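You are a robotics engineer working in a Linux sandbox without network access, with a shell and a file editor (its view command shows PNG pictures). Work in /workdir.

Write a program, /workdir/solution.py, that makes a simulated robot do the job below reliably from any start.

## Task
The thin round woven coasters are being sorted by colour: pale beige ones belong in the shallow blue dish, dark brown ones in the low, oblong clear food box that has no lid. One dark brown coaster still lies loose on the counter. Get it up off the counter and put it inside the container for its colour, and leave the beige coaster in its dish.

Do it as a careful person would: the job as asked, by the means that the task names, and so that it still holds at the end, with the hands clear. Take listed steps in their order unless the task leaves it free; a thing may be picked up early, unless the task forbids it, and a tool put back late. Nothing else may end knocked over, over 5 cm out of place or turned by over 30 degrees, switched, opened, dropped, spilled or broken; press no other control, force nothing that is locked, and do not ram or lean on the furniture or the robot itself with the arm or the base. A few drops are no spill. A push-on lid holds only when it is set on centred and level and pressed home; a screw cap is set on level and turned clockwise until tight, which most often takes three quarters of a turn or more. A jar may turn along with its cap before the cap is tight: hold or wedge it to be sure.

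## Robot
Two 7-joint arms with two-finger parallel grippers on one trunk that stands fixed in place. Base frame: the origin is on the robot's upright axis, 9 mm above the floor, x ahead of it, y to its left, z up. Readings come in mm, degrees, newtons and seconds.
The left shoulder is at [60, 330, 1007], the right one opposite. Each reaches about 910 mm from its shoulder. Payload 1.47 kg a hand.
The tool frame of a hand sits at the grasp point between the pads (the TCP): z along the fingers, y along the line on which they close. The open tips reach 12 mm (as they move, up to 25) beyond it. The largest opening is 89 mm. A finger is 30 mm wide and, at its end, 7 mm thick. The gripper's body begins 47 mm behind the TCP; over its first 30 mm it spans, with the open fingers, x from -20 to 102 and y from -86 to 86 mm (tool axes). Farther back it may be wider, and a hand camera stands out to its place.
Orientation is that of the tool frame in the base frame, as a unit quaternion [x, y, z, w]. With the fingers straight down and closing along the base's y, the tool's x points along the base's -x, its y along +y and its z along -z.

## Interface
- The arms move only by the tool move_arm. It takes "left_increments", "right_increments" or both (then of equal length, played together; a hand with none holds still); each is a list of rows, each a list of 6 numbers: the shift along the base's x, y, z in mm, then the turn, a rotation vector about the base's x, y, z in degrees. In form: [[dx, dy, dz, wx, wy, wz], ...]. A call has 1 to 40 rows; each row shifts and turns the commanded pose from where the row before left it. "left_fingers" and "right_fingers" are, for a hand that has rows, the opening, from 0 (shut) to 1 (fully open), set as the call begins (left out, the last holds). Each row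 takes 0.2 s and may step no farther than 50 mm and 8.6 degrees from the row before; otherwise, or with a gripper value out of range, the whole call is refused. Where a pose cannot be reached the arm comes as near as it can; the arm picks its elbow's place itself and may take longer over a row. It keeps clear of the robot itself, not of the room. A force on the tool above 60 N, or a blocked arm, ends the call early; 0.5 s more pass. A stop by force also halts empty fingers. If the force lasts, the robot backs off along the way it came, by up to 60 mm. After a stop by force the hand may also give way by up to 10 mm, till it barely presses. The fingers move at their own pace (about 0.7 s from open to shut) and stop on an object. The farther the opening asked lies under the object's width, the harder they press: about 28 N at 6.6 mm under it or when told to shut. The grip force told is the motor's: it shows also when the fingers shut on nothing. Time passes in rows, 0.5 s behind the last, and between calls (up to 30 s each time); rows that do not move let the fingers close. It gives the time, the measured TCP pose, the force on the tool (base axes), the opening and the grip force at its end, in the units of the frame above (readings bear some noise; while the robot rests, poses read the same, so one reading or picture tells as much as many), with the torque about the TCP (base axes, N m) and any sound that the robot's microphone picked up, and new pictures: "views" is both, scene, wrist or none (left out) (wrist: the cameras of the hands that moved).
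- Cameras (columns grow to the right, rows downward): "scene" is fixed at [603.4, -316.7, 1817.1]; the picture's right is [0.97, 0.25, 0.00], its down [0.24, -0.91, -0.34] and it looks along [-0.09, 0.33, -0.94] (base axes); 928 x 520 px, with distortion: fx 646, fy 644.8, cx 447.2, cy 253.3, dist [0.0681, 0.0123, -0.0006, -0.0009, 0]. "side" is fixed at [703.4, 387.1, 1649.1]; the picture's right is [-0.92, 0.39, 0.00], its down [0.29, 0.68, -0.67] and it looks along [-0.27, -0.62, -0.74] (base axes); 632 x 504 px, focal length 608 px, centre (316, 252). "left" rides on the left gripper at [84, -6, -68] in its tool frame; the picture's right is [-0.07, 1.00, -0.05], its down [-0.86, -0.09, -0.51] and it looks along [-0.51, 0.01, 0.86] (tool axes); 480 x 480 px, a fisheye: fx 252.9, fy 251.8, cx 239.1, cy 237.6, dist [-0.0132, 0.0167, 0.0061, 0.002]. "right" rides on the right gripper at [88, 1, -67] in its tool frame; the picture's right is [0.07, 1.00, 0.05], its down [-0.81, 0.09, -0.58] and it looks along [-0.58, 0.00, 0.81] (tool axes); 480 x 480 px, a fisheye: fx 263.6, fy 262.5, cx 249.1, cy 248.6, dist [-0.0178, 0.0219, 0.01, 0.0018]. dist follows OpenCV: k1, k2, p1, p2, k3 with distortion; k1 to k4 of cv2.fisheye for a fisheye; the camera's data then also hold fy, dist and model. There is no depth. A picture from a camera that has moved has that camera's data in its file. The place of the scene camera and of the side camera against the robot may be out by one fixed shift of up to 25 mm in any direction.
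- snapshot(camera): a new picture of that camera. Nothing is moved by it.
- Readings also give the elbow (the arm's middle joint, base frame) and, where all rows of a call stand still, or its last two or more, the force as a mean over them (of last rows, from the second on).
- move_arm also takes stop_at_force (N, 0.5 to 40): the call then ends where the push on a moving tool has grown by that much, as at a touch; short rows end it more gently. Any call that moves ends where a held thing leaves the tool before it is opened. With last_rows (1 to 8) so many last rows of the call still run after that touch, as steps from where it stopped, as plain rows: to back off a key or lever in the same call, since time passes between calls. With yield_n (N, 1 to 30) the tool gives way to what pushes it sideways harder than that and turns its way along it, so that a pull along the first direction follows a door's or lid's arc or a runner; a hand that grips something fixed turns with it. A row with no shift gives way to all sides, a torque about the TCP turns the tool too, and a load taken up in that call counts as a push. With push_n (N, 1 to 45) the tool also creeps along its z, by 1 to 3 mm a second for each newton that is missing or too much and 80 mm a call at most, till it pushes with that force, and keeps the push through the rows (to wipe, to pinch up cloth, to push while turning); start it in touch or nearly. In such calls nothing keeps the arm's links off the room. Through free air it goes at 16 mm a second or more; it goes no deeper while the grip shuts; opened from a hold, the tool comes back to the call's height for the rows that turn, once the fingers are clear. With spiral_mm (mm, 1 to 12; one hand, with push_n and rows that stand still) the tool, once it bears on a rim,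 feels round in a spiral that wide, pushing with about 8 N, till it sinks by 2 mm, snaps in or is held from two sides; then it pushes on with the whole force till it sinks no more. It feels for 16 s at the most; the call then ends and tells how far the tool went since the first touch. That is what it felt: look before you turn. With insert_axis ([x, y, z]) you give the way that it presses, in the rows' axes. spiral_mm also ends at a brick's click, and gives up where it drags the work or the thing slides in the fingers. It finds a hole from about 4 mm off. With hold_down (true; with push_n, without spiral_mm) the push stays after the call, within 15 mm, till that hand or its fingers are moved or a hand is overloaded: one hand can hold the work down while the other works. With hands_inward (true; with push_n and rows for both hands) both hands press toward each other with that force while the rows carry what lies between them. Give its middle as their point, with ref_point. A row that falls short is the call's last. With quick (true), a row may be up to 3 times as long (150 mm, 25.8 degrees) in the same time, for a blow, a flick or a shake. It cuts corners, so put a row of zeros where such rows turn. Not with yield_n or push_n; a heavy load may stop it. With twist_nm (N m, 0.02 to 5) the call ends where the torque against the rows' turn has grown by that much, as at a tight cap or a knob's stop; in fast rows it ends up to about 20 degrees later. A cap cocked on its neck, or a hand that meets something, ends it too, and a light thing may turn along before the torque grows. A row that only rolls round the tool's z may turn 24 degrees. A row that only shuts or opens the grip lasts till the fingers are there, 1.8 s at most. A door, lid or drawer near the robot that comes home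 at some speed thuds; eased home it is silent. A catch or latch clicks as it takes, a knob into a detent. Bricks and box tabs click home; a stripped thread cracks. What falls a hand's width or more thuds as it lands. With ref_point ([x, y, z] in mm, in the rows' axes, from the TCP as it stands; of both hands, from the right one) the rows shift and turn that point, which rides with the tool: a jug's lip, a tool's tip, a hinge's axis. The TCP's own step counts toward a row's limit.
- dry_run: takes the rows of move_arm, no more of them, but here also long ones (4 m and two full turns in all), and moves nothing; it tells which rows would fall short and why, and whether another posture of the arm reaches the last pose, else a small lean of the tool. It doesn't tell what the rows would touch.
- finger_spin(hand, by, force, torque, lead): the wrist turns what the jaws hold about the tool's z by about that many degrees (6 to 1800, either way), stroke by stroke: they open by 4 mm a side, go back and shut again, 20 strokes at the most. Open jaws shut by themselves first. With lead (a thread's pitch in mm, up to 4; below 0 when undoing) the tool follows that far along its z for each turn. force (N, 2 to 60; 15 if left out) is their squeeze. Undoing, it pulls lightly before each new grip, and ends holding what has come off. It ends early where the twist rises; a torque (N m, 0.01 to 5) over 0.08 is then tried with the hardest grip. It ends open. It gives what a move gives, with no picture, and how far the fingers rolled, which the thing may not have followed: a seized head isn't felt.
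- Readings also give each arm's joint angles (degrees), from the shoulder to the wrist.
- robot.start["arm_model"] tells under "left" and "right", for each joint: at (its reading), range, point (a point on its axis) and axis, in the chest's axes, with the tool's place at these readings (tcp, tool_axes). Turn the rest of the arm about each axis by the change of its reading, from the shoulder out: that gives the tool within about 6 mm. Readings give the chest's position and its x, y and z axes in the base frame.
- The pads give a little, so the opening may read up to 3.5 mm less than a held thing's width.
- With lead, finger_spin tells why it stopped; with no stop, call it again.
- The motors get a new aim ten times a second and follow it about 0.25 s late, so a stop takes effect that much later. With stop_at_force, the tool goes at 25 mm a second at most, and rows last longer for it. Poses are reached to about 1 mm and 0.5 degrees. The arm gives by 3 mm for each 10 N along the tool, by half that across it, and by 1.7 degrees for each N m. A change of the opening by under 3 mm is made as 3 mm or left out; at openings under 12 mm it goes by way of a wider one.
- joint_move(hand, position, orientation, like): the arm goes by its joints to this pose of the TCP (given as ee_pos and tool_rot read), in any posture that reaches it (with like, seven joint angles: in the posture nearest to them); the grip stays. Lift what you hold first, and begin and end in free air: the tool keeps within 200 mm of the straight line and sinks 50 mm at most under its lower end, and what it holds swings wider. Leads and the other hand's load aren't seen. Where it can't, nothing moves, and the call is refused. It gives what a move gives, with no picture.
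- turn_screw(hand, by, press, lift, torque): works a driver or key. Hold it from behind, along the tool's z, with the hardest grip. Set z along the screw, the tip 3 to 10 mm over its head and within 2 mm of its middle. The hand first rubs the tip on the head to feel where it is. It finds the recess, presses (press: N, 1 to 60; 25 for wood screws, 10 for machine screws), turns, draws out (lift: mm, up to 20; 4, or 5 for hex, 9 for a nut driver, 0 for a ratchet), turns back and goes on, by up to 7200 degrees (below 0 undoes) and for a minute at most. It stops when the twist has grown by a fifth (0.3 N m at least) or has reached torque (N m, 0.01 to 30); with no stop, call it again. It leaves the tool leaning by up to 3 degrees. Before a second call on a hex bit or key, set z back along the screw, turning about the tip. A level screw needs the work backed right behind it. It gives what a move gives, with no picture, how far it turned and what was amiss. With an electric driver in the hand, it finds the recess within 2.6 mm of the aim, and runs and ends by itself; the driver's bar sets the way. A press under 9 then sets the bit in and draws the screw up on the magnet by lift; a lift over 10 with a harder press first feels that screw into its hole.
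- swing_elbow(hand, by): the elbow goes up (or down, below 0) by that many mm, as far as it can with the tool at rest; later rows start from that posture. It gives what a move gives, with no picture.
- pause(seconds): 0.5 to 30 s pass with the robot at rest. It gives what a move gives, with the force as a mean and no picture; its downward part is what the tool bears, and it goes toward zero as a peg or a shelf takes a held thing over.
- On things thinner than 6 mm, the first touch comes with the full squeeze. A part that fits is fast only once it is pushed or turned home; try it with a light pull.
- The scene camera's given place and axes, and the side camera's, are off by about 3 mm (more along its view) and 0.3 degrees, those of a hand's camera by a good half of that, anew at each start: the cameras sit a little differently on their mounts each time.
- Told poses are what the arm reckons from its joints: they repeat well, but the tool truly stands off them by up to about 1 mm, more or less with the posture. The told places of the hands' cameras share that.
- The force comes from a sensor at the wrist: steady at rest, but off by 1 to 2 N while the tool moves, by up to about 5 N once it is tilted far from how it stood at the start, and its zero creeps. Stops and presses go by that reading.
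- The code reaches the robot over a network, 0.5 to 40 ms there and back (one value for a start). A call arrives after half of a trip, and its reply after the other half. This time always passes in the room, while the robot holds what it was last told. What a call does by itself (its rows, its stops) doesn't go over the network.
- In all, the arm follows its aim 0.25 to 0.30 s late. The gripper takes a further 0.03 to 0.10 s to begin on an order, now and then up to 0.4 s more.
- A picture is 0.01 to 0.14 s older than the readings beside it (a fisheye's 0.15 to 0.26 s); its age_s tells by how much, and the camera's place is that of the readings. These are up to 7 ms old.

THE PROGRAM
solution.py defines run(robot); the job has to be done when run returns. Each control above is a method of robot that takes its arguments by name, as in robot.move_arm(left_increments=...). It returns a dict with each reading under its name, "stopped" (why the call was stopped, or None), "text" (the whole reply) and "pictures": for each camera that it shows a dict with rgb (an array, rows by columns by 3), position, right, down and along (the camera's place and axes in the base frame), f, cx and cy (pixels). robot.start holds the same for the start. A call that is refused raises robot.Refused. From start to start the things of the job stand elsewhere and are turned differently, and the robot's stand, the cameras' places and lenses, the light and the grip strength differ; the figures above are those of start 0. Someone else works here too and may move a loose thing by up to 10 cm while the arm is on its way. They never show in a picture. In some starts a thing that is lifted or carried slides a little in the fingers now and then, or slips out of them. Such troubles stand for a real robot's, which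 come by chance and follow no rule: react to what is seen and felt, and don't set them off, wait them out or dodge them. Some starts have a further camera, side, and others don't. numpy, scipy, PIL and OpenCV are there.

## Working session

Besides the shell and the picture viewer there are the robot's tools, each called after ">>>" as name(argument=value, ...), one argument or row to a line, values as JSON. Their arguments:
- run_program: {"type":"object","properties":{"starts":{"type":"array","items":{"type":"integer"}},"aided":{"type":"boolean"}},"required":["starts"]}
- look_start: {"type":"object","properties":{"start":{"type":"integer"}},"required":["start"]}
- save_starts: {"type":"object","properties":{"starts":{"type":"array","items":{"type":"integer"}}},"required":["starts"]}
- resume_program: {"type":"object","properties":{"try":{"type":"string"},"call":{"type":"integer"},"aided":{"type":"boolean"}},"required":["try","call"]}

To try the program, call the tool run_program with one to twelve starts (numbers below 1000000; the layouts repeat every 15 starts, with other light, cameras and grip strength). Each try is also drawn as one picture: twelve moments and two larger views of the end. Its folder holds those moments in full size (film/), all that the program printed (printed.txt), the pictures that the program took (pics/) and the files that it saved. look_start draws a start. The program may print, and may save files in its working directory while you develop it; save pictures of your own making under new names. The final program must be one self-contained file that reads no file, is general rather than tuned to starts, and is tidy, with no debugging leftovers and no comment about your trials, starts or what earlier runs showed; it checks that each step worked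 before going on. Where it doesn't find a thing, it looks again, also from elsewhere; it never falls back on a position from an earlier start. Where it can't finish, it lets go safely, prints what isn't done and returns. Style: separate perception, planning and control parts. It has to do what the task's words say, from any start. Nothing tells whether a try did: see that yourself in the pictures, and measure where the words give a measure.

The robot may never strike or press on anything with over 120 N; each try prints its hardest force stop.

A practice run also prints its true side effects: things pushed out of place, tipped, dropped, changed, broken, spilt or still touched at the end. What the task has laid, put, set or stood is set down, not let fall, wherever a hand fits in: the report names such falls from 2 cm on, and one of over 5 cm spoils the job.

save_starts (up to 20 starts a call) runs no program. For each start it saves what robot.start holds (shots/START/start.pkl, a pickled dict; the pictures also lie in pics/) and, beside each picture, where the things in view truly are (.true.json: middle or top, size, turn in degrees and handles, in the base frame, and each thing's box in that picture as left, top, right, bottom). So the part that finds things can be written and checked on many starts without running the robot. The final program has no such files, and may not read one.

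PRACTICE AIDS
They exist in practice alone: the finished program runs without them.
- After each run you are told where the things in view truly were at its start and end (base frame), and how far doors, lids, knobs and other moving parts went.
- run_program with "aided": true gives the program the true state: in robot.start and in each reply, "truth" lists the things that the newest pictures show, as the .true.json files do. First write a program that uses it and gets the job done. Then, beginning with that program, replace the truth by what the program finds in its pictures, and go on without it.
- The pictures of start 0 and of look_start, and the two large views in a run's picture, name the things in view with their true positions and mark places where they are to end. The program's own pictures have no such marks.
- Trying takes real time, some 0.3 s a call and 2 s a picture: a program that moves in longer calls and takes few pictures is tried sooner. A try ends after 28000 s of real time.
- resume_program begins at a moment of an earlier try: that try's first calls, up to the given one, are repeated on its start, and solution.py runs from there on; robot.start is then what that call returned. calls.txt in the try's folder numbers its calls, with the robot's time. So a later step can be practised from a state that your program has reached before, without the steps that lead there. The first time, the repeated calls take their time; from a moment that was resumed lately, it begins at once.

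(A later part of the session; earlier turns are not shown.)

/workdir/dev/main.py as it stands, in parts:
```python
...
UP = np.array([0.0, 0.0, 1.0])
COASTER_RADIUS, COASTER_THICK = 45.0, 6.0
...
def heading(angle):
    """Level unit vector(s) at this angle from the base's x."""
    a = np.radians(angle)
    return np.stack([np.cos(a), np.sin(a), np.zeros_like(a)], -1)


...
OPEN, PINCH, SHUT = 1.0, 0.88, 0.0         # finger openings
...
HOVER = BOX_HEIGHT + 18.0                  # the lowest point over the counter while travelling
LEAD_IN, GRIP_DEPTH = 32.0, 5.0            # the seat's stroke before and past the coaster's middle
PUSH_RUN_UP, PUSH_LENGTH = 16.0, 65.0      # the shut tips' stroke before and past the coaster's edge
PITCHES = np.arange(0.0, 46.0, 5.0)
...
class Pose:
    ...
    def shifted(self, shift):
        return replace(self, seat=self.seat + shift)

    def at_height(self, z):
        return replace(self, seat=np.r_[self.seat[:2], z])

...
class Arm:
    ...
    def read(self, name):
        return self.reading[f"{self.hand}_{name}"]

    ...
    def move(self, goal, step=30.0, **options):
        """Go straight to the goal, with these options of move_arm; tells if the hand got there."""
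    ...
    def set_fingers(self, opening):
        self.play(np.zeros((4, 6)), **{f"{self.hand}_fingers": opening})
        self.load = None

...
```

```bash
cd /workdir && sed -n 420,760p dev/main.py
```

```text
def block(x, y, z, step):
    """Points that fill a block with these ranges."""
    ticks = [np.linspace(low, high, int(np.ceil((high - low) / step)) + 1) for low, high in (x, y, z)]
    return np.stack(np.meshgrid(*ticks), -1).reshape(-1, 3)


def finger_backs(tip, heights, half_spans):
    """Points on the outside of both fingers, from half their span at heights over the tips."""
    return np.array([[x, side * np.interp(height, heights, half_spans), tip - height]
                     for x, side, height in product((-15.5, 0, 15.5), (1, -1), np.arange(0, 90, 2.0))])


OPEN_FINGERS = finger_backs(SEAT[2], (0, 21, 41, 51, 61, 70), (52, 59, 59, 69, 77, 86))
SHUT_FINGERS = finger_backs(SEAT[2] + SHUT_GROWTH, (0, 35, 70), (10, 20, 55))
BODY = np.vstack([block((-20, 20), (-55, 55), (-77, -47), 10),       # palm
                  block((64, 104), (-24, 24), (-110, -47), 10),      # camera
                  block((-45, 45), (-55, 55), (-250, -90), 30)])     # wrist


@dataclass(frozen=True, eq=False)
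class Pose:
    """A hand's pose. Its camera points along yaw, and its fingers lean that way by pitch."""
    seat: np.ndarray
    yaw: float
    pitch: float
    roll: float = 0.0

    DOWNWARD = np.diag([1.0, -1.0, -1.0])

    @classmethod
    def of_tool(cls, tcp, rotation, near_yaw):
        yaw, roll, pitch = Rotation.from_matrix(rotation @ cls.DOWNWARD).as_euler("ZXY", degrees=True)
        return cls(tcp + rotation @ SEAT, near_yaw + wrapped(yaw - near_yaw), -pitch, roll)

    @cached_property
    def rotation(self):
        turn = Rotation.from_euler("ZXY", [self.yaw, self.roll, -self.pitch], degrees=True)
        return turn.as_matrix() @ self.DOWNWARD

    @property
    def tcp(self):
        return self.seat - self.rotation @ SEAT

    def to_base(self, points):
        return self.tcp + points @ self.rotation.T

    def to_tool(self, points):
        return (points - self.tcp) @ self.rotation

    def shifted(self, shift):
        return replace(self, seat=self.seat + shift)

    def at_height(self, z):
        return replace(self, seat=np.r_[self.seat[:2], z])

    def towards(self, other, share):
        return Pose(*(a + share * (b - a) for a, b in zip(
            (self.seat, self.yaw, self.pitch, self.roll), (other.seat, other.yaw, other.pitch, other.roll))))

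    def angle_to(self, other):
        return np.degrees(Rotation.from_matrix(other.rotation @ self.rotation.T).magnitude())


def bearing(hand, point):
    """Heading of a point from that hand's shoulder."""
    x, y, _ = point - SHOULDERS[hand]
    return np.degrees(np.arctan2(y, x))


def shoulder_to_wrist(hand, pose):
    axis = pose.rotation[:, 2]
    flange = pose.tcp - TOOL_LENGTH * axis - SHOULDERS[hand]
    aside = flange - (flange @ axis) * axis
    return flange - WRIST_OFFSET * aside / np.linalg.norm(aside)


def spare_reach(hand, pose):
    """How much farther the arm could stretch at this pose."""
    return UPPER_ARM + FOREARM - np.linalg.norm(shoulder_to_wrist(hand, pose))


def wrist_bend(hand, pose):
    """How far the hand bends down from the forearm, with the elbow up; the wrist may flip below 0."""
    wrist = shoulder_to_wrist(hand, pose)
    span, axis = np.linalg.norm(wrist), pose.rotation[:, 2]
    at_wrist = np.arccos(np.clip((FOREARM ** 2 + span ** 2 - UPPER_ARM ** 2) / (2 * FOREARM * span), -1, 1))
    hand_slope = np.arctan2(-axis[2], axis[:2] @ wrist[:2] / np.linalg.norm(wrist[:2]))
    return np.degrees(hand_slope - at_wrist + np.arcsin(wrist[2] / span)) - FOREARM_KINK


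def rest_pose(hand, swing=0.0):
    """In front of the shoulder and clear of the counter, with the camera overlooking it."""
    return Pose(SHOULDERS[hand] + 370 * heading(swing) + 200 * UP, swing, 55.0)


@dataclass(frozen=True, eq=False)
class Load:
    """The coaster as it sits in the fingers: its upper face's middle and normal in the tool frame."""
    face: np.ndarray
    normal: np.ndarray

    @classmethod
    def taken_at(cls, grasp):
        face = grasp.seat + GRIP_DEPTH * heading(grasp.yaw) + (COASTER_THICK - 1) * UP
        return cls(grasp.to_tool(face), UP @ grasp.rotation)

    @cached_property
    def front(self):
        """Points on the fingers and on both edges of the coaster."""
        edge = self.face + COASTER_RADIUS * disc_spokes(self.normal, 36)
        return np.vstack([OPEN_FINGERS, edge, edge - COASTER_THICK * self.normal])


@dataclass(frozen=True, eq=False)
class Planner:
    """Chooses poses and routes for one hand and one state of the counter."""
    hand: str
    box: Box
    clutter: Clutter
    counter: float
    narrow: float                          # a heading along which the coaster is narrowest
    least_x: float                         # the counter is known to reach this near to the robot
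    misses: tuple                          # poses from which earlier attempts came to nothing
    front: np.ndarray                      # tool frame: points on the fingers and on what they hold
    margin: float = LEAST_ROOM

    def shape(self, poses):
        points = np.vstack([self.front, BODY])
        return np.vstack([pose.to_base(points) for pose in poses])

    def room(self, poses):
        """The hand's least distance from the clutter seen, and from what may be there."""
        points = self.shape(poses)
        dish, tall, doubtful = (self.clutter.distance(kind, points).min()
                                for kind in ("dish", "tall", "doubtful"))
        return min(dish, tall), doubtful

    def above(self, pose):
        """The pose at travelling height over a low one, leaning outward if the arm needs that."""
        outward = heading(bearing(self.hand, pose.seat) - pose.yaw)
        for lean in (0, 3, 6, 9, 12):
            high = replace(pose, pitch=pose.pitch + lean * outward[0], roll=pose.roll + lean * outward[1])
            high = high.shifted((self.counter + HOVER - high.to_base(self.front)[:, 2].min()) * UP)
            if spare_reach(self.hand, high) > LEAST_REACH + 5:
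                break
        return high

    def lookout(self, point, yaw=None):
        """A pose with the camera over the point, or as near to that as the arm can go."""
        facing = bearing(self.hand, point)
        yaw = facing if yaw is None else yaw
        for back, pitch in product(np.arange(0.0, 300.0, 20.0), (15.0, 25.0, 35.0)):
            seat = point - (100 - pitch) * heading(yaw) - back * heading(facing)
            pose = self.above(Pose(seat, yaw, pitch)).shifted(10 * UP)
            if spare_reach(self.hand, pose) > LEAST_REACH and self.room([pose])[0] > self.margin:
                return pose
        return rest_pose(self.hand)

    def route(self, start, goal):
        """Waypoints to the goal, bowed towards the robot where tall things call for it."""
        enough = min(20, self.room([start, goal])[0] - 2)

        def room(path):
            poses = [a.towards(b, share) for a, b in zip([start] + path, path)
                     for share in np.linspace(0, 1, 9)]
            return min(enough, self.room(poses)[0])

        middle = start.towards(goal, 0.5)
        return max([[goal]] + [[middle.shifted([-bow, 0, 0]), goal] for bow in (40, 80, 120)], key=room)

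    def merit(self, poses):
        """How well the arm can work at these poses, coming from above; None if it can't."""
        first = poses[0]
        reach = min(spare_reach(self.hand, pose) for pose in poses)
        twist = abs(first.yaw - bearing(self.hand, first.seat))
        if reach < LEAST_REACH or twist > MOST_TWIST:
            return None
        bend = min(wrist_bend(self.hand, pose) for pose in poses)
        room, doubtful = self.room(poses + [self.above(first)])
        if bend < 0 or room < self.margin:
            return None
        tried = sum(apart(miss.seat, first.seat) < 25 and miss.angle_to(first) < 20 for miss in self.misses)
        ease = 0.1 * min(reach, 45) + 0.3 * min(bend, 20) - 0.03 * twist
        return min(room, 25) + 0.4 * min(doubtful, 20) + ease - 12 * tried

    def strokes(self, candidates):
        """Of strokes of poses low over the counter, those that keep clear of everything, scored."""
        for stroke in candidates:
            merit = self.merit(stroke)
            room = 0 if merit is None else self.box.distance(self.shape(stroke)).min()
            if room >= self.margin:
                yield merit + min(room, 20) - np.interp(stroke[0].pitch, *LEAN_COST), stroke

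    def grasps(self, coaster):
        """Scored poses at which the fingertips come down beside the coaster."""
        middle = np.r_[coaster[:2], self.counter]
        facing = bearing(self.hand, middle)
        yaws = facing + wrapped(self.narrow - facing, NARROW_EVERY) + NARROW_EVERY * np.arange(-6, 6.1, 0.5)
        strokes = ([Pose(middle + ahead * heading(yaw), yaw, pitch) for ahead in (LEAD_IN, -GRIP_DEPTH)]
                   for yaw, pitch in product(yaws, PITCHES))
        return [(score - WIDE_COST * (abs(wrapped(grasp.yaw - self.narrow, NARROW_EVERY)) > 1), grasp)
                for score, (grasp, _) in self.strokes(strokes)]

    def lowered(self, pose, load):
        """Scored poses, turned like this one, with hand and coaster centred low in the box.

        The score weighs the play to the walls against the gap to the floor.
        """
        pose = replace(pose, seat=self.box.centre)
        everything = pose.to_base(np.vstack([load.front, BODY]))
        local = (pose.to_base(load.front) - self.box.centre) @ self.box.axes
        for gap in np.arange(1.0, 20.0, 1.5):
            lift = BOX_FLOOR + gap - local[:, 2].min()
            fall = pose.to_base(load.face)[2] + lift - self.box.centre[2] - BOX_FLOOR - COASTER_THICK
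            inside = local[local[:, 2] + lift < BOX_HEIGHT + 2, :2]
            shift = self.box.axes @ np.r_[-(inside.min(0) + inside.max(0)) / 2, lift]
            play = self.box.distance(everything + shift, hollow=True).min()
            if play >= LEAST_PLAY and fall <= MOST_FALL:
                yield min(play, 6.5) - 0.4 * fall, pose.shifted(shift)

    def releases(self, load=None):
        """Scored poses at which to let go in the box; the coaster is level unless its seat is given."""
        facing = bearing(self.hand, self.box.centre)
        for side, pitch, roll in product((90, -90), PITCHES, (0.0, 4.0, 8.0, 14.0, 20.0, 26.0)):
            twist = wrapped(self.box.yaw + side - facing)
            pose = Pose(self.box.centre, facing + twist, pitch, -np.sign(twist) * roll)
            if spare_reach(self.hand, pose) < LEAST_REACH or abs(twist) > MOST_TWIST:
                continue
            fit, low = max(self.lowered(pose, load or Load.taken_at(pose)),
                           key=lambda pair: pair[0], default=(0, None))
            merit = self.merit([low]) if low else None
            if merit is not None:
                yield merit + 3 * fit, low

    @cached_property
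    def level_releases(self):
        return list(self.releases())

    def transfers(self, coaster):
        """Grasps, scored together with each release that can follow them."""
        grasps = self.grasps(coaster) if self.level_releases else []
        for (first, grasp), (second, release) in product(grasps, self.level_releases):
            tilt = abs(release.pitch - grasp.pitch)
            if tilt <= 20:
                yield first + second - 0.1 * tilt - 0.02 * abs(release.yaw - grasp.yaw), grasp

    def pushes(self, coaster, way):
        """Scored pairs of poses between which the shut tips push the coaster this way by its edge."""
        edge = np.r_[coaster[:2], self.counter] - COASTER_RADIUS * heading(way)
        facing = bearing(self.hand, edge)
        tips = (Pose(edge, facing + wrapped(way + 180 + turn - facing), pitch)
                for turn, pitch in product(np.arange(-90.0, 91.0, 10.0), (15.0, 25.0, 35.0, 45.0, 50.0, 55.0)))
        strokes = ([tip.shifted(ahead * heading(way) - SHUT_GROWTH * tip.rotation[:, 2])
                    for ahead in np.linspace(-PUSH_RUN_UP, PUSH_LENGTH, 4)] for tip in tips)
        for score, (start, *_, end) in replace(self, front=SHUT_FINGERS, margin=2.0).strokes(strokes):
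            yield score - 8 * heading(start.yaw) @ heading(way), (start, end)

    def gaps(self, places):
        """The room that a coaster would have round it at these places."""
        return np.min([self.box.outside_by(places), self.clutter.distance("tall", places),
                       self.clutter.distance("dish", places) + DISH_OVERHANG], axis=0) - COASTER_RADIUS


def push_ways(planners, coaster):
    """Headings that are free to push the coaster along, best first for taking it where it ends up."""
    scored, least_x = [], planners[0].least_x
    for way in np.arange(0.0, 360.0, 10.0):
        path = coaster + np.outer(np.linspace(0, PUSH_LENGTH, 8), heading(way))
        gaps = planners[0].gaps(path)
        if gaps.min() >= min(gaps[0], 0) - 3 and path[-1, 0] >= least_x - 1:
            prospect = max((score for planner in planners for score, _ in planner.transfers(path[-1])),
                           default=-50)
            scored.append((prospect + 0.5 * min(gaps[-1], 40) - 0.3 * np.linalg.norm(path[-1, :2]), way))
    return [way for _, way in sorted(scored, reverse=True)]


# ------------------------------------------------------------------------------------------
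# Control
# ------------------------------------------------------------------------------------------

class GiveUp(Exception):
    """The job can't be finished; the text tells why."""


class Arm:
    """One arm with its gripper and camera."""

    def __init__(self, robot, hand):
        self.robot, self.hand, self.reading = robot, hand, robot.start
        model = robot.start["arm_model"][hand]
        self.twist_sign = -np.sign(np.dot(model["axis"][6], model["tool_axes"][2]))
        self.easy_joints = np.multiply(self.read("joint angles"), [1, 1, 0, 1, 0, 1, 0])
        self.camera_correction = np.zeros(3)   # tool frame
        self.load = None

    def read(self, name):
        return self.reading[f"{self.hand}_{name}"]

    @property
    def pose(self):
        tcp = np.array(self.read("ee_pos"), float)
        near_yaw = bearing(self.hand, tcp) + 0.5 * self.twist_sign * self.read("joint angles")[6]
        return Pose.of_tool(tcp, Rotation.from_quat(self.read("tool_rot")).as_matrix(), near_yaw)

    @property
    def holding(self):
        return self.read("width") > 82 and self.read("finger_force") > 6

    @property
    def wrist_flipped(self):
        joints = self.read("joint angles")
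        return abs(joints[4]) > 100 or joints[5] < 0

    @property
    def front(self):
        if self.load:
            return self.load.front
        return OPEN_FINGERS if self.read("width") > 45 else SHUT_FINGERS

    def play(self, rows, **options):
        self.reading = self.robot.move_arm(
            **{f"{self.hand}_increments": np.asarray(rows, float).tolist()}, **options)

    def move(self, goal, step=30.0, **options):
        """Go straight to the goal, with these options of move_arm; tells if the hand got there."""
        start = self.pose
        turn = abs(goal.yaw - start.yaw) + abs(goal.pitch - start.pitch) + abs(goal.roll - start.roll)
        count = int(max(np.linalg.norm(goal.seat - start.seat) / step, turn / 8)) + 1
        poses = [start.towards(goal, share) for share in np.linspace(0, 1, count + 1)]
        rows = [np.r_[b.tcp - a.tcp, Rotation.from_matrix(b.rotation @ a.rotation.T).as_rotvec(degrees=True)]
                for a, b in zip(poses, poses[1:])]
        for first in range(0, count, 40):
            self.play(rows[first:first + 40], **options)
            aim = poses[min(first + 40, count)]
            if (self.reading["stopped"] or np.linalg.norm(self.pose.seat - aim.seat) > 4
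                    or self.pose.angle_to(aim) > 3):
                return False
        return True

    def unwind(self):
        """Bring the joints back to an easy posture; the hand must be in free air."""
```

```bash
cd /workdir && sed -n 760,1120p dev/main.py; cat dev/build.sh; cat dev/hook.py
```

```text
        """Bring the joints back to an easy posture; the hand must be in free air."""
        pose = self.pose
        self.reading = self.robot.joint_move(
            hand=self.hand, position=pose.tcp.tolist(), like=self.easy_joints.tolist(),
            orientation=Rotation.from_matrix(pose.rotation).as_quat().tolist())

    def touch_down(self, pose):
        """Come down onto a surface expected at this pose; tells if it was met within 12 mm of there."""
        return (self.move(pose.shifted(12 * UP), stop_at_force=4)
                and not self.move(pose.shifted(-12 * UP), step=2, stop_at_force=3))

    def set_fingers(self, opening):
        self.play(np.zeros((4, 6)), **{f"{self.hand}_fingers": opening})
        self.load = None

    def let_go(self):
        """Open the jaws. The coaster can stay wedged in them, so feel for it from a little higher up."""
        low = self.pose
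        for _ in range(5):
            self.set_fingers(OPEN)
            self.move(low.shifted(9 * UP))
            self.set_fingers(PINCH)
            if not self.holding:
                self.set_fingers(OPEN)
                return
            self.move(low.shifted(2 * UP))
        self.set_fingers(OPEN)
        raise GiveUp("it won't come out of the fingers")

    def look(self):
        self.play(np.zeros((1, 6)), views="wrist")
        return View(self.reading["pictures"][self.hand], self.pose.rotation @ self.camera_correction)

    def correct_camera(self, view, error):
        """Take an error of measurement out of this view and out of all later ones."""
        view.origin -= error
        self.camera_correction -= error @ self.pose.rotation

    def look_at_load(self):
        """See how the coaster sits in the fingers, where it can slide and tilt; gives the view."""
        view, pose = self.look(), self.pose
        jaw_line = pose.rotation[:, 1]
        tilts = Rotation.from_rotvec(np.outer((0, 5, -5, 11, -11, 18, -18, 26, -26), jaw_line), degrees=True)
        normals = tilts.apply(pose.rotation @ self.load.normal)
        seen = track_coaster(view, pose.to_base(self.load.face), normals)
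        if seen:
            error = pose.to_tool(seen[0])[1] * jaw_line    # the jaws hold it truly centred
            self.correct_camera(view, error)
            self.load = Load(pose.to_tool(seen[0] - error), seen[1] @ pose.rotation)
        return view


class Job:
    """What is known of the counter, and the steps of the job."""
    ROUNDS, LOWERINGS = 12, 4

    def __init__(self, robot):
        self.robot = robot
        self.arms = {hand: Arm(robot, hand) for hand in SHOULDERS}
        self.arm = None                    # the arm that is out over the counter
        self.coaster = self.box = self.clutter = self.counter = None
        self.counter_felt = False
        self.narrow = 0.0
        self.taken_at = None               # the pose at which the coaster was last pinched
        self.least_x = np.inf              # the nearest to the robot that coaster or box have lain
        self.misses = ()

    # Planning and moving about

    def planner_for(self, hand, front=OPEN_FINGERS):
        return Planner(hand, self.box, self.clutter, self.counter, self.narrow, self.least_x,
                       self.misses, front)

    @property
    def planner(self):
        return self.planner_for(self.arm.hand, self.arm.front)

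    def choose(self, method, *more):
        """The best plan that a planner's method makes for either hand, whose arm is taken into use."""
        choice = best((score + 6 * (arm is self.arm), (hand, plan)) for hand, arm in self.arms.items()
                      for score, plan in method(self.planner_for(hand), self.coaster, *more))
        if choice is None:
            return None
        self.use(choice[0])
        return choice[1]

    def choose_push(self):
        ways = push_ways([self.planner_for(hand) for hand in self.arms], self.coaster)
        return next(filter(None, (self.choose(Planner.pushes, way) for way in ways)), None)

    def rise(self):
        high = self.planner.above(self.arm.pose)
        return self.arm.pose.seat[2] > high.seat[2] - 8 or self.arm.move(high, step=12)

    def follow_route(self, goal):
        step = 20 if self.arm.load else 30
        return self.rise() and all(self.arm.move(pose, step)
                                   for pose in self.planner.route(self.arm.pose, goal))

    def travel(self, goal):
        """Rise to travelling height and go to the goal; tells if the hand got there."""
        if self.follow_route(goal):
            return True
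        if not (self.arm.wrist_flipped and self.follow_route(rest_pose(self.arm.hand))):
            return False
        self.arm.unwind()
        return self.follow_route(goal)

    def withdraw(self):
        if self.arm:
            self.follow_route(rest_pose(self.arm.hand))
        self.arm = None

    def use(self, hand):
        if self.arm is not self.arms[hand]:
            self.withdraw()
            self.arm = self.arms[hand]

    # Looking

    def overviews(self, swing):
        """Views of the whole counter: from both hands, drawn back, and from the fixed cameras."""
        self.withdraw()
        for hand, arm in self.arms.items():
            arm.move(rest_pose(hand, swing))
        fixed = ("scene", "side") if "side" in self.robot.start["pictures"] else ("scene",)
        return ([arm.look() for arm in self.arms.values()]
                + [View(self.robot.snapshot(camera=name)["pictures"][name]) for name in fixed])

    def survey(self, swing):
        """Find both things from afar, measure them from close by and map what stands round them."""
        views = self.overviews(swing)
        heights = self.counter + np.array([8.0, 45.0]) if self.counter_felt else WORK_HEIGHTS
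        self.coaster = find_coaster(views, heights, WORK_AREA)
        if not self.counter_felt:
            if self.coaster is None:
                return False
            self.counter = self.coaster[2] - COASTER_THICK
        sightings = [find_box(view, self.counter, WORK_AREA) for view in views]
        self.box = agreed_box(sightings)
        if self.box is None:
            return False
        self.clutter = Clutter(views[:3], self.box, self.coaster)
        places = np.array([self.box.centre, self.box.centre if self.coaster is None else self.coaster])
        self.use(min(SHOULDERS, key=lambda hand: apart(places, SHOULDERS[hand]).max()))
        self.measure_box(self.look_over(places[0]))
        if self.box is None:
            return False
        self.spot_coaster(self.look_over(places[1]), places[1])
        scene, (_, in_scene) = views[2], sightings[2]
        if in_scene and apart(in_scene.centre, self.box.centre) < 45:
            scene.origin += self.box.centre - in_scene.centre
        self.clutter = Clutter(views[:3], self.box, None if self.coaster is None else places[1])
        return self.coaster is not None

    def look_over(self, point):
        self.travel(self.planner.lookout(point))
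        return self.arm.look()

    def spot_coaster(self, view, near):
        self.coaster = find_coaster([view], self.counter + np.array([8.0, 35.0]), area_around(near, 220))
        if self.coaster is not None:
            self.narrow = narrow_heading(view, self.coaster)
            self.least_x = min(self.least_x, self.coaster[0])

    def measure_box(self, view):
        _, self.box = find_box(view, self.counter, area_around(self.box.centre, 130), self.box)
        if self.box:
            self.note_box(self.box)

    def note_box(self, box):
        if not self.counter_felt:
            self.counter = box.centre[2]
        self.box = replace(box, centre=np.r_[box.centre[:2], self.counter])
        self.least_x = min(self.least_x, box.centre[0])

    # Handling

    def approach(self, grasp):
        """Hover over the grasp and look; gives it fitted to what is seen, or None if that differs much."""
        planned = self.coaster
        if not self.travel(self.planner.above(grasp)):
            self.misses += (grasp,)
            return None
        self.spot_coaster(self.arm.look(), planned)
        if self.coaster is None or apart(self.coaster, planned) > 8:
            return None
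        refined = best((score, other) for score, other in self.planner.transfers(self.coaster)
                       if other.angle_to(grasp) < 13)
        return refined or grasp.shifted((self.coaster - planned) * [1, 1, 0])

    def pick(self, grasp):
        """Slide the fingertips over the coaster and pinch it; tells if it is held."""
        arm = self.arm
        if not arm.touch_down(grasp):
            return False
        view, touch = arm.look(), arm.pose
        face, _ = track_coaster(view, self.coaster, [UP]) or (None, None)
        if face is None or apart(face, self.coaster) > 7 or abs(face[2] - COASTER_THICK - touch.seat[2]) > 10:
            return False
        self.counter, self.counter_felt = touch.seat[2], True
        arm.correct_camera(view, (face[2] - COASTER_THICK - self.counter) * UP)
        astride = replace(grasp, seat=face - GRIP_DEPTH * heading(grasp.yaw)).at_height(self.counter + 0.9)
        if arm.move(touch.shifted(0.9 * UP)):
            arm.move(astride, step=4)
        arm.set_fingers(PINCH)
        if arm.holding:
            arm.load, self.taken_at = Load.taken_at(grasp), astride
        return arm.holding

    def carry(self, goal):
        return self.travel(goal) and self.arm.holding

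    def hover_over_box(self):
        """Carry the coaster to over the best release for its seat in the fingers; gives that, or None."""
        yaw = self.arm.pose.yaw
        release = best((score - 0.05 * abs(pose.yaw - yaw), pose)
                       for score, pose in self.planner.releases(self.arm.load))
        return release if release and self.carry(self.planner.above(release)) else None

    def lower(self):
        """Line the coaster up with the box and lower it; tells if it got down to the floor."""
        release = self.hover_over_box()
        if release is None:
            return False
        self.arm.move(release, stop_at_force=4)
        return self.arm.pose.seat[2] < release.seat[2] + 8

    def place(self):
        """Bring the coaster down into the box by sight; tells if it is there."""
        arm = self.arm
        for attempt in range(self.LOWERINGS):
            if not (self.box and self.hover_over_box()):
                return False
            confirmed = track_box(arm.look_at_load(), self.box)
            if confirmed:
                self.note_box(confirmed)
            if (confirmed or attempt > 0) and self.lower():
                return True
            if not (arm.holding and self.carry(self.planner.lookout(self.box.centre, arm.pose.yaw))):
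                return False
            self.measure_box(arm.look_at_load())
        return False

    def put_back(self):
        """Set the coaster down where it was taken, if it is still held, and open the hand."""
        arm = self.arm
        if not arm.holding:
            arm.set_fingers(OPEN)
            return
        if self.travel(self.planner.above(self.taken_at)):
            arm.move(self.taken_at.shifted(2 * UP), stop_at_force=3)
        else:
            arm.move(arm.pose.at_height(self.counter + 3), stop_at_force=3)
        arm.let_go()

    def transfer(self, grasp):
        """Take the coaster to the box, then see where it lies."""
        grasp = self.approach(grasp)
        if grasp is None:
            return
        if self.pick(grasp) and self.place():
            self.arm.let_go()
            near = self.box.centre
            view = self.look_over(near)
            self.measure_box(view)
        else:
            self.misses += (grasp,)
            self.put_back()
            near = self.arm.pose.seat
            view = self.look_over(near)
        self.spot_coaster(view, near)

    def push(self, start, end):
        """Push the coaster along the counter with the shut fingertips, then see where it lies."""
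        arm, way = self.arm, end.seat - start.seat
        arm.set_fingers(SHUT)
        if self.travel(self.planner.above(start)) and arm.touch_down(start):
            arm.move(arm.pose.shifted(1.2 * UP))
            arm.move(arm.pose.shifted(way), step=5, stop_at_force=6)
            arm.move(arm.pose.shifted(-0.1 * way))
        self.misses += (start,)
        near = self.coaster + PUSH_LENGTH * way / np.linalg.norm(way)
        self.travel(self.planner_for(arm.hand).lookout(near))
        arm.set_fingers(OPEN)
        self.spot_coaster(arm.look(), near)

    def done(self):
        """Whether the coaster is seen in the box; looks for whichever of the two has been lost."""
        if (self.coaster is None or self.box is None) and not any(map(self.survey, (0.0, 20.0, -20.0))):
            raise GiveUp("one of the two can't be found")
        return self.box.holds(self.coaster)

    def advance(self):
        """Take the coaster to the box, or else push it to where that can be done."""
        if self.coaster[2] > self.counter + COASTER_THICK + 20:
            raise GiveUp("it lies on top of something, where the fingers can't take it")
        if grasp := self.choose(Planner.transfers):
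            self.transfer(grasp)
        elif stroke := self.choose_push():
            self.push(*stroke)
        else:
            raise GiveUp("neither hand has room to get at it")

    def carry_out(self):
        for _ in range(self.ROUNDS):
            if self.done():
                return
            self.advance()
        if not self.done():
            raise GiveUp("every attempt has failed")


def run(robot):
    job = Job(robot)
    try:
        job.carry_out()
        print("The dark coaster lies in the food box.")
    except (GiveUp, robot.Refused) as reason:
        print(f"Not done: the dark coaster is not seen in the food box: {reason}.")
        if job.arm:
            with suppress(GiveUp, robot.Refused):
                job.put_back()
    job.withdraw()
cat dev/main.py dev/hook.py > solution.py


# ---- development hook (not part of the final program)
import json as _json, time as _time, pickle as _pickle
np.set_printoptions(precision=1, suppress=True)
_log = []
_file = open('trace.txt', 'w')
def _out(*a): print(*a, file=_file, flush=True)
_state = {"truth": None, "t": 0}
def _fmt(x):
    if isinstance(x, Box): return f"Box{np.round(x.centre,1)} {x.yaw:.1f}"
    if isinstance(x, Pose): return f"Pose{np.round(x.seat,1)} y{x.yaw:.0f} p{x.pitch:.0f} r{x.roll:.0f}"
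    if isinstance(x, (tuple, list)): return "(" + ", ".join(_fmt(y) for y in x) + ")"
    if isinstance(x, np.ndarray): return str(np.round(x, 2).tolist()) if x.size < 6 else "arr"
    if isinstance(x, (float, np.floating)): return f"{x:.2f}"
    if isinstance(x, View): return "view"
    if callable(x): return x.__name__
    return str(x)
_depth = [0]
def _trace(owner, name, args=False, nested=False):
    f = owner[name] if isinstance(owner, dict) else getattr(owner, name)
    def g(*a, **k):
        t = _time.process_time()
        _depth[0] += 0 if nested else 1
        r = f(*a, **k)
        _depth[0] -= 0 if nested else 1
        if _depth[0] == 0:
            _out(f"{_state['t']:6.1f} {name}", _fmt(a[1:]) + str(k or '') if args else "", "->", _fmt(r), f"[{_time.process_time()-t:.2f}s]")
        return r
    if isinstance(owner, dict): owner[name] = g
    else: setattr(owner, name, g)
for _n in ("find_coaster", "find_box", "agreed_box", "track_coaster", "track_box"): _trace(globals(), _n)
for _n in ("pick", "place", "survey", "push", "put_back", "approach", "choose"): _trace(Job, _n, nested=True)
_lal = Arm.look_at_load
def _lal2(s):
    v = _lal(s); _out("       load", _fmt(s.load.face), "tilt", round(float(np.degrees(np.arctan2(s.load.normal[0], -s.load.normal[2]))), 1), "camera", _fmt(s.camera_correction)); return v
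Arm.look_at_load = _lal2
_use = Job.use
def _use2(s, hand):
    _out("       hand", hand); return _use(s, hand)
Job.use = _use2
_trace(Arm, "let_go", nested=True)
_trace(Arm, "move", args=True, nested=True)
class _Spy:
    def __init__(s, robot):
        s.robot = robot; s.start = dict(robot.start); s.Refused = robot.Refused; s.n = 0
        if "arm_model" not in s.start:
            s.start["arm_model"] = {'left': {'axis': [[0.0, 0.0, -1.0], [0.6104, 0.7921, 0.0], [0.1332, -0.1026, -0.9858], [0.7038, 0.7101, 0.0211], [-0.657, 0.6619, -0.3609], [0.7097, 0.7045, -0.0001], [0.0004, -0.0003, 1.0]], 'tool_axes': [[-1.0, -0.0019, 0.0004], [-0.0018, 1.0, 0.0003], [-0.0004, 0.0003, -1.0]]}, 'right': {'axis': [[0.0, 0.0, 1.0], [-0.934, 0.3572, 0.0], [-0.177, -0.4628, 0.8686], [-0.71, 0.6712, 0.2129], [0.6813, 0.5784, 0.4486], [-0.6469, 0.7626, -0.0008], [-0.0003, -0.0013, -1.0]], 'tool_axes': [[-1.0, 0.002, 0.0003], [0.002, 1.0, -0.0013], [-0.0003, -0.0013, -1.0]]}}
            s.start["pictures"] = {"scene": None}
    def note(s, r):
        s.n += 1; _state["t"] = r.get("time", _state["t"])
        if r.get("stopped"): _out("       STOP", r["stopped"][:110], [(r[a + "_ee_pos"], r[a + "_ft_force"], r[a + "_ft_torque"]) for a in ("left", "right") if a + " hand" in r["stopped"]])
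        if "out of reach" in r.get("text", ""): _out("       REACH", r["text"][:300])
        if r.get("pictures"):
            t = r.get("truth") or []
            if isinstance(t, dict): t = t.get("things", [])
            for x in t:
                if x["name"] == "foodbox": _out("       true box", x["top"], x["yaw"])
                if x["name"] == "woven coaster" and x["centre"][1] < 330: _out("       true coaster", x["centre"], "tilt", x["tilt"])
            _log.append({k: v for k, v in r.items() if k != "text"})
        return r
    def move_arm(s, **k):
        r = s.note(s.robot.move_arm(**k))
        for h in ("left", "right"):
            if h + "_fingers" in k: _out("       fingers", k[h + "_fingers"], r[h + "_width"], r[h + "_finger_force"])
        return r
    def joint_move(s, **k):
        r = s.note(s.robot.joint_move(**k)); _out('       UNWIND', r[k['hand'] + '_joint angles']); return r
    def snapshot(s, **k): return s.note(s.robot.snapshot(**k))
_run = run
def run(robot):
    try: _run(_Spy(robot))
    finally: _pickle.dump(_log, open("log.pkl", "wb"))
```

```bash
cd /workdir && cat dev/creep.py; cat dev/sum.py; cat dev/grips.sh; ls runs | tail -20
```

```text
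# ---- development: watch how the coaster moves in the fingers for several ways of gripping
VARIANTS = __VARIANTS__
def _free_fit(view, pose, face, normal):
    for span in (6.0, 3.0, 2.5):
        sp = disc_spokes(normal, 120)
        r, _ = trace_coaster(view, face, normal, sp, True, span)
        ok = np.isfinite(r)
        if ok.sum() < 50: return None
        marks = (face + sp * r[:, None])[ok]
        def nn(x): return Rotation.from_rotvec([x[3], x[4], 0], degrees=True).apply(normal)
        f = least_squares(lambda x: np.linalg.norm(view.onto_plane(marks, x[:3], nn(x)) - x[:3], axis=1) - RING_RADIUS, np.r_[face, 0, 0], loss="cauchy", f_scale=0.5)
        face, normal = f.x[:3], nn(f.x)
    return face, normal
def _rel(pose, fn):
    if fn is None: return np.full(5, np.nan)
    A = np.column_stack([heading(pose.yaw), heading(pose.yaw + 90), UP])
    return np.r_[(fn[0] - pose.seat) @ A, np.degrees((fn[1] @ A)[:2])]
def _carry_out(s):
    s.done()
    for pitch, depth, lift, off in VARIANTS:
        for _ in range(3):
            globals()["LEAN_COST"] = ((pitch - 10, pitch, pitch + 10), (60, 0, 60))
            globals()["WIDE_COST"] = 100
            if s.coaster is None: s.done()
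            grasp = s.choose(Planner.grasps); arm = s.arm
            was = s.coaster
            s.travel(s.planner.above(grasp)); s.spot_coaster(arm.look(), was)
            if s.coaster is None or apart(was, s.coaster) > 8: continue
            yaw = grasp.yaw + wrapped(s.narrow - grasp.yaw, 22.5) + off
            grasp = Pose(np.r_[s.coaster[:2], s.counter] + LEAD_IN * heading(yaw), yaw, grasp.pitch)
            if not arm.touch_down(grasp): continue
            view, touch = arm.look(), arm.pose
            face, _ = track_coaster(view, s.coaster, [UP]) or (None, None)
            if face is None or apart(face, s.coaster) > 7:
                s.spot_coaster(s.look_over(touch.seat), touch.seat); continue
            break
        s.counter, s.counter_felt = touch.seat[2], True
        arm.correct_camera(view, (face[2] - COASTER_THICK - s.counter) * UP)
        at = replace(grasp, seat=face - depth * heading(yaw)).at_height(s.counter + 0.9)
        arm.move(touch.shifted(0.9 * UP)); arm.move(at, step=4)
        f0 = arm.read("ft_force")[2]
        if lift != 0.9: arm.move(at.at_height(s.counter + lift))
        arm.set_fingers(PINCH)
        msg = f"GRIP p{grasp.pitch:.0f} depth {depth} lift {lift} off {off} w {arm.read('width')} f {arm.read('finger_force')} fz {arm.read('ft_force')[2]-f0:.1f} z {arm.pose.seat[2]-s.counter:.1f}"
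        arm.move(at.shifted(14 * UP))
        last = arm.pose.to_tool(arm.pose.seat + depth * heading(yaw) + 5 * UP), UP @ arm.pose.rotation
        first = None
        for k in range(__LOOKS__):
            if not arm.holding: msg += " | LOST"; break
            v = arm.look(); pose = arm.pose
            if not arm.holding: msg += " | LOST"; break
            fn = _free_fit(v, pose, pose.to_base(last[0]), pose.rotation @ last[1])
            if fn: last = pose.to_tool(fn[0]), fn[1] @ pose.rotation
            r = _rel(pose, fn)[[0, 2, 3, 4]]
            msg += " | " + " ".join(f"{x:.1f}" for x in (r if first is None else r - first))
            if first is None: first = r
            __BETWEEN__
        _out(msg)
        arm.move(at.shifted(1 * UP)); arm.set_fingers(OPEN)
        s.spot_coaster(s.look_over(at.seat), at.seat)
Job.carry_out = _carry_out
import sys,glob,re,ast,numpy as np
DISH=[(811,209),(699,495),(765,415),(627,397),(744,366),(708,385),(656,488),(740,392),(776,407),(866,268),(835,333),(792,370),(776,410),(666,450),(834,271)]
for d in sorted((x for a in sys.argv[1:] for x in glob.glob(f'runs/{a}_start*')),key=lambda x:(x[:8],int(x.split('start')[1]))):
    L=open(d+'/trace.txt').read().split('\n'); n=int(d.split('start')[1].split('_')[0])
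    C=[];B=[];ev=[]
    for l in L:
        if 'true coaster' in l:
            c=ast.literal_eval(l[l.index('['):l.index(']')+1])
            if np.hypot(c[0]-DISH[n%15][0],c[1]-DISH[n%15][1])>25: C.append(c)
        if 'true box' in l: B.append(ast.literal_eval(l[l.index('['):l.index(']')+1]))
        if re.search(r' (pick|place|survey) ',l): w=l.split(); ev.append(w[1]+('' if 'True' in l else '!'))
        if re.search(r' (push|put_back) ',l): ev.append(l.split()[1])
        if ' approach ' in l and 'None' in l: ev.append('approach!')
        if 'STOP' in l and 'as much as was asked' not in l: ev.append('STOP:'+l.split(':',1)[-1][:40])
        if ' track_box ' in l and 'None' in l: ev.append('track!')
        if 'REACH' in l: ev.append('REACH')
        if 'UNWIND' in l: ev.append('UNWIND')
        if 'fingers 0.88 8' in l and ev and ev[-1] in('place','place!','STUCK'): ev.append('STUCK')
        if ' let_go ' in l: ev.append('free')
    mv=''
    if C:
        low=[c for c in C if abs(c[2]-C[0][2])<2]; p=low[0]
        for c in low:
            if np.hypot(c[0]-p[0],c[1]-p[1])>12: mv+=f' coaster{p[:2]}->{c[:2]}'; p=c
        db=np.subtract(B[-1],B[0])[:2]
        if np.hypot(*db)>0.5: mv+=f' BOX{db}'
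        mv+=f' end{np.subtract(C[-1],B[-1])}'
    hands=[l.split()[1] for l in L if l.startswith('       hand')]
    print(d[5:],f'L{n%15}',''.join(h[0] for k,h in enumerate(hands) if k==0 or h!=hands[k-1]),' '.join(ev),mv,'|',open(d+'/printed.txt').read().strip()[-45:] if 'lies in' not in open(d+'/printed.txt').read() else '')
for a in "$@"; do for d in runs/${a}_*; do n=${d##*start}; grep -E "'step': 4\}|  load |left the tool|fingers 0.88 8" $d/trace.txt | sed -E "s/.* (p-?[0-9]+) r.*/| \1/; s/.*load \[([^,]*), [^,]*, ([^]]*)\] tilt ([^ ]*).*/x\1 z\2 t\3/; s/.*left the tool.*/SLIP/; s/.*fingers 0.88 //" | tr '\n' ' ' | sed "s#^#L$((n%15)) ${d#runs/} #"; echo; done; done | sort -V
029_start11
029_start26
029_start41
029_start56
029_start70
029_start71
029_start74
029_start86
030_start0
030_start12
030_start26
030_start31
030_start54
030_start56
030_start70
030_start74
031_start0
031_start12
031_start26
031_start56
```

```bash
cd /workdir && cp dev/main.py dev/main_v5.py && python3 - <<'E'
s=open('dev/main.py').read()
old=s[s.index("        astride = replace(grasp, seat=face - GRIP_DEPTH"):s.index("        arm.set_fingers(PINCH)\n        if arm.holding:")]
new='''        astride = replace(grasp, seat=face - GRIP_DEPTH * heading(grasp.yaw)).at_height(self.counter - SKIM)
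        if arm.move(touch.shifted(SKIM * UP)) and arm.move(astride.at_height(self.counter + SKIM), step=4):
            arm.move(astride)
'''
s=s.replace(old,new)
s=s.replace('''LEAD_IN, GRIP_DEPTH = 32.0, 5.0            # the seat's stroke before and past the coaster's middle
''','''LEAD_IN, GRIP_DEPTH = 32.0, 3.5            # the seat's stroke before and past the coaster's middle
SKIM = 1.0                                 # the tips slide this high, then bear down as far to pinch
''')
s=s.replace("(COASTER_THICK - 1) * UP","(COASTER_THICK - 0.5) * UP")
open('dev/main.py','w').write(s)
E
sh dev/build.sh; grep -n "SKIM" dev/main.py
```

```text
413:SKIM = 1.0                                 # the tips slide this high, then bear down as far to pinch
963:        astride = replace(grasp, seat=face - GRIP_DEPTH * heading(grasp.yaw)).at_height(self.counter - SKIM)
964:        if arm.move(touch.shifted(SKIM * UP)) and arm.move(astride.at_height(self.counter + SKIM), step=4):
```

>>> run_program(
  starts=[0,12,26,31,56,70,101,102,103,104,108,109],
  aided=true,
)

```text
start 0: the program ran to its end; ended at 76 s after 41 calls; force stops 0; side effects: none; picture: runs/032_start0/film.png
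truly, at the start (base frame, mm): woven coaster middle [762.0, -27.0, 914.0], turned -79.0 degrees; foodbox top [571.0, -172.0, 915.0], turned 126.0 degrees; food box middle [571.0, -172.0, 944.0], turned 126.0 degrees
truly, at the end (base frame, mm): woven coaster middle [570.0, -169.0, 918.0], turned -66.0 degrees; foodbox top [571.0, -171.0, 915.0], turned 126.0 degrees; food box middle [571.0, -171.0, 944.0], turned 126.0 degrees
The dark coaster lies in the food box.

start 12: the program ran to its end; ended at 62 s after 32 calls; force stops 0; side effects: none; picture: runs/032_start12/film.png
truly, at the start (base frame, mm): woven coaster middle [625.0, 212.0, 932.0], turned -180.0 degrees; foodbox top [624.0, -13.0, 933.0], turned -150.0 degrees; food box middle [624.0, -13.0, 961.0], turned -150.0 degrees
truly, at the end (base frame, mm): woven coaster middle [624.0, -11.0, 936.0], turned 130.0 degrees; foodbox top [624.0, -13.0, 933.0], turned -150.0 degrees; back left burner knob middle [541.0, -511.0, 837.0], turned to 0.0 degrees (shut 0.0, open 180.0)
truly, parts that move: back left burner knob turns from 0 (shut) to 180 (open) degrees: 0 at the start, 0 to 0 on the way, 0 at the end
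The dark coaster lies in the food box.

start 26: the program ran to its end; ended at 66 s after 32 calls; force stops 0; side effects: none; picture: runs/032_start26/film.png
truly, at the start (base frame, mm): woven coaster middle [679.0, 104.0, 931.0], turned -176.0 degrees; foodbox top [711.0, -35.0, 932.0], turned -180.0 degrees; food box middle [711.0, -35.0, 960.0], turned -180.0 degrees
truly, at the end (base frame, mm): woven coaster middle [720.0, -34.0, 935.0], turned -168.0 degrees; foodbox top [711.0, -35.0, 932.0], turned -180.0 degrees
The dark coaster lies in the food box.

start 31: the program ran to its end; ended at 80 s after 41 calls; force stops 0; side effects: none; picture: runs/032_start31/film.png
truly, at the start (base frame, mm): woven coaster middle [600.0, 250.0, 932.0], turned 128.0 degrees; foodbox top [668.0, 96.0, 933.0], turned -173.0 degrees; food box middle [668.0, 96.0, 961.0], turned -173.0 degrees
truly, at the end (base frame, mm): woven coaster middle [669.0, 98.0, 936.0], turned 86.0 degrees; foodbox top [668.0, 96.0, 933.0], turned -173.0 degrees; woven coaster middle [699.0, 495.0, 942.0], turned -85.0 degrees; shallow dish middle [699.0, 495.0, 944.0], turned -85.0 degrees; back left burner knob middle [544.0, -475.0, 837.0], turned to 0.0 degrees (shut 0.0, open 180.0); food box middle [668.0, 96.0, 961.0], turned -173.0 degrees
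truly, parts that move: back left burner knob turns from 0 (shut) to 180 (open) degrees: 0 at the start, 0 to 0 on the way, 0 at the end
The dark coaster lies in the food box.

start 56: the program ran to its end; ended at 70 s after 33 calls; force stops 0; side effects: none; picture: runs/032_start56/film.png
truly, at the start (base frame, mm): woven coaster middle [679.0, 104.0, 931.0], turned -176.0 degrees; foodbox top [711.0, -35.0, 932.0], turned -180.0 degrees; food box middle [711.0, -35.0, 960.0], turned -180.0 degrees
truly, at the end (base frame, mm): woven coaster middle [719.0, -33.0, 935.0], turned -168.0 degrees; foodbox top [711.0, -35.0, 932.0], turned -180.0 degrees
The dark coaster lies in the food box.

start 70: the program ran to its end; ended at 80 s after 41 calls; force stops 0; side effects: none; picture: runs/032_start70/film.png
truly, at the start (base frame, mm): woven coaster middle [811.0, 138.0, 922.0], turned -75.0 degrees; foodbox top [692.0, -116.0, 923.0], turned 76.0 degrees; food box middle [692.0, -116.0, 951.0], turned 76.0 degrees
truly, at the end (base frame, mm): woven coaster middle [691.0, -116.0, 926.0], turned -72.0 degrees; foodbox top [692.0, -116.0, 923.0], turned 76.0 degrees; food box middle [692.0, -116.0, 951.0], turned 76.0 degrees
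The dark coaster lies in the food box.

start 101: the program ran to its end; ended at 69 s after 33 calls; force stops 0; side effects: none; picture: runs/032_start101/film.png
truly, at the start (base frame, mm): woven coaster middle [679.0, 104.0, 931.0], turned -176.0 degrees; foodbox top [711.0, -35.0, 932.0], turned -180.0 degrees
truly, at the end (base frame, mm): woven coaster middle [719.0, -35.0, 935.0], turned -166.0 degrees; foodbox top [711.0, -35.0, 932.0], turned -180.0 degrees
The dark coaster lies in the food box.

start 102: the program ran to its end; ended at 53 s after 25 calls; force stops 0; side effects: coaster was dropped, not set down; woven coaster was let fall 7 cm into its place; picture: runs/032_start102/film.png
truly, at the start (base frame, mm): woven coaster middle [625.0, 212.0, 932.0], turned -180.0 degrees; foodbox top [624.0, -13.0, 933.0], turned -150.0 degrees; food box middle [624.0, -13.0, 961.0], turned -150.0 degrees
truly, at the end (base frame, mm): woven coaster middle [619.0, -12.0, 936.0], turned 74.0 degrees; foodbox top [623.0, -11.0, 933.0], turned -149.0 degrees; back left burner knob middle [541.0, -511.0, 837.0], turned to 0.0 degrees (shut 0.0, open 180.0)
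truly, parts that move: back left burner knob turns from 0 (shut) to 180 (open) degrees: 0 at the start, 0 to 0 on the way, 0 at the end
The dark coaster lies in the food box.

start 103: the program ran to its end; ended at 94 s after 50 calls; force stops 0; side effects: none; picture: runs/032_start103/film.png
truly, at the start (base frame, mm): woven coaster middle [604.0, 152.0, 926.0], turned -122.0 degrees; foodbox top [623.0, -4.0, 927.0], turned 5.0 degrees; food box middle [623.0, -4.0, 955.0], turned 5.0 degrees
truly, at the end (base frame, mm): woven coaster middle [632.0, -9.0, 930.0], turned -141.0 degrees; foodbox top [623.0, -4.0, 927.0], turned 5.0 degrees; woven coaster middle [666.0, 450.0, 936.0], turned -86.0 degrees; shallow dish middle [666.0, 450.0, 937.0], turned -86.0 degrees
The dark coaster lies in the food box.

start 104: the program ran to its end; ended at 65 s after 32 calls; force stops 0; side effects: none; picture: runs/032_start104/film.png
truly, at the start (base frame, mm): woven coaster middle [641.0, 94.0, 931.0], turned 95.0 degrees; foodbox top [729.0, -178.0, 932.0], turned 30.0 degrees
truly, at the end (base frame, mm): woven coaster middle [734.0, -174.0, 935.0], turned -3.0 degrees; foodbox top [730.0, -178.0, 932.0], turned 30.0 degrees; food box middle [730.0, -178.0, 961.0], turned 30.0 degrees
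The dark coaster lies in the food box.

start 108: the program ran to its end; ended at 65 s after 32 calls; force stops 0; side effects: none; picture: runs/032_start108/film.png
truly, at the start (base frame, mm): woven coaster middle [597.0, 258.0, 918.0], turned -171.0 degrees; foodbox top [648.0, -18.0, 919.0], turned -106.0 degrees; food box middle [648.0, -18.0, 947.0], turned -106.0 degrees
truly, at the end (base frame, mm): woven coaster middle [647.0, -18.0, 922.0], turned -116.0 degrees; foodbox top [648.0, -18.0, 919.0], turned -106.0 degrees; woven coaster middle [627.0, 397.0, 928.0], turned -88.0 degrees; shallow dish middle [627.0, 397.0, 930.0], turned -88.0 degrees; back left burner knob middle [471.0, -502.0, 823.0], turned to 0.0 degrees (shut 0.0, open 180.0)
truly, parts that move: back left burner knob turns from 0 (shut) to 180 (open) degrees: 0 at the start, 0 to 0 on the way, 0 at the end
The dark coaster lies in the food box.

start 109: the program ran to its end; ended at 78 s after 41 calls; force stops 0; side effects: none; picture: runs/032_start109/film.png
truly, at the start (base frame, mm): woven coaster middle [680.0, 101.0, 932.0], turned 69.0 degrees; foodbox top [750.0, -74.0, 933.0], turned -37.0 degrees
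truly, at the end (base frame, mm): woven coaster middle [748.0, -75.0, 936.0], turned 64.0 degrees; foodbox top [750.0, -74.0, 933.0], turned -37.0 degrees; woven coaster middle [744.0, 366.0, 942.0], turned -89.0 degrees; shallow dish middle [744.0, 366.0, 944.0], turned -89.0 degrees
truly, parts that move: blender pulse button slides from 0 (shut) to 4 (open) mm: -0 at the start, -0 to -0 on the way, -0 at the end
The dark coaster lies in the food box.
```

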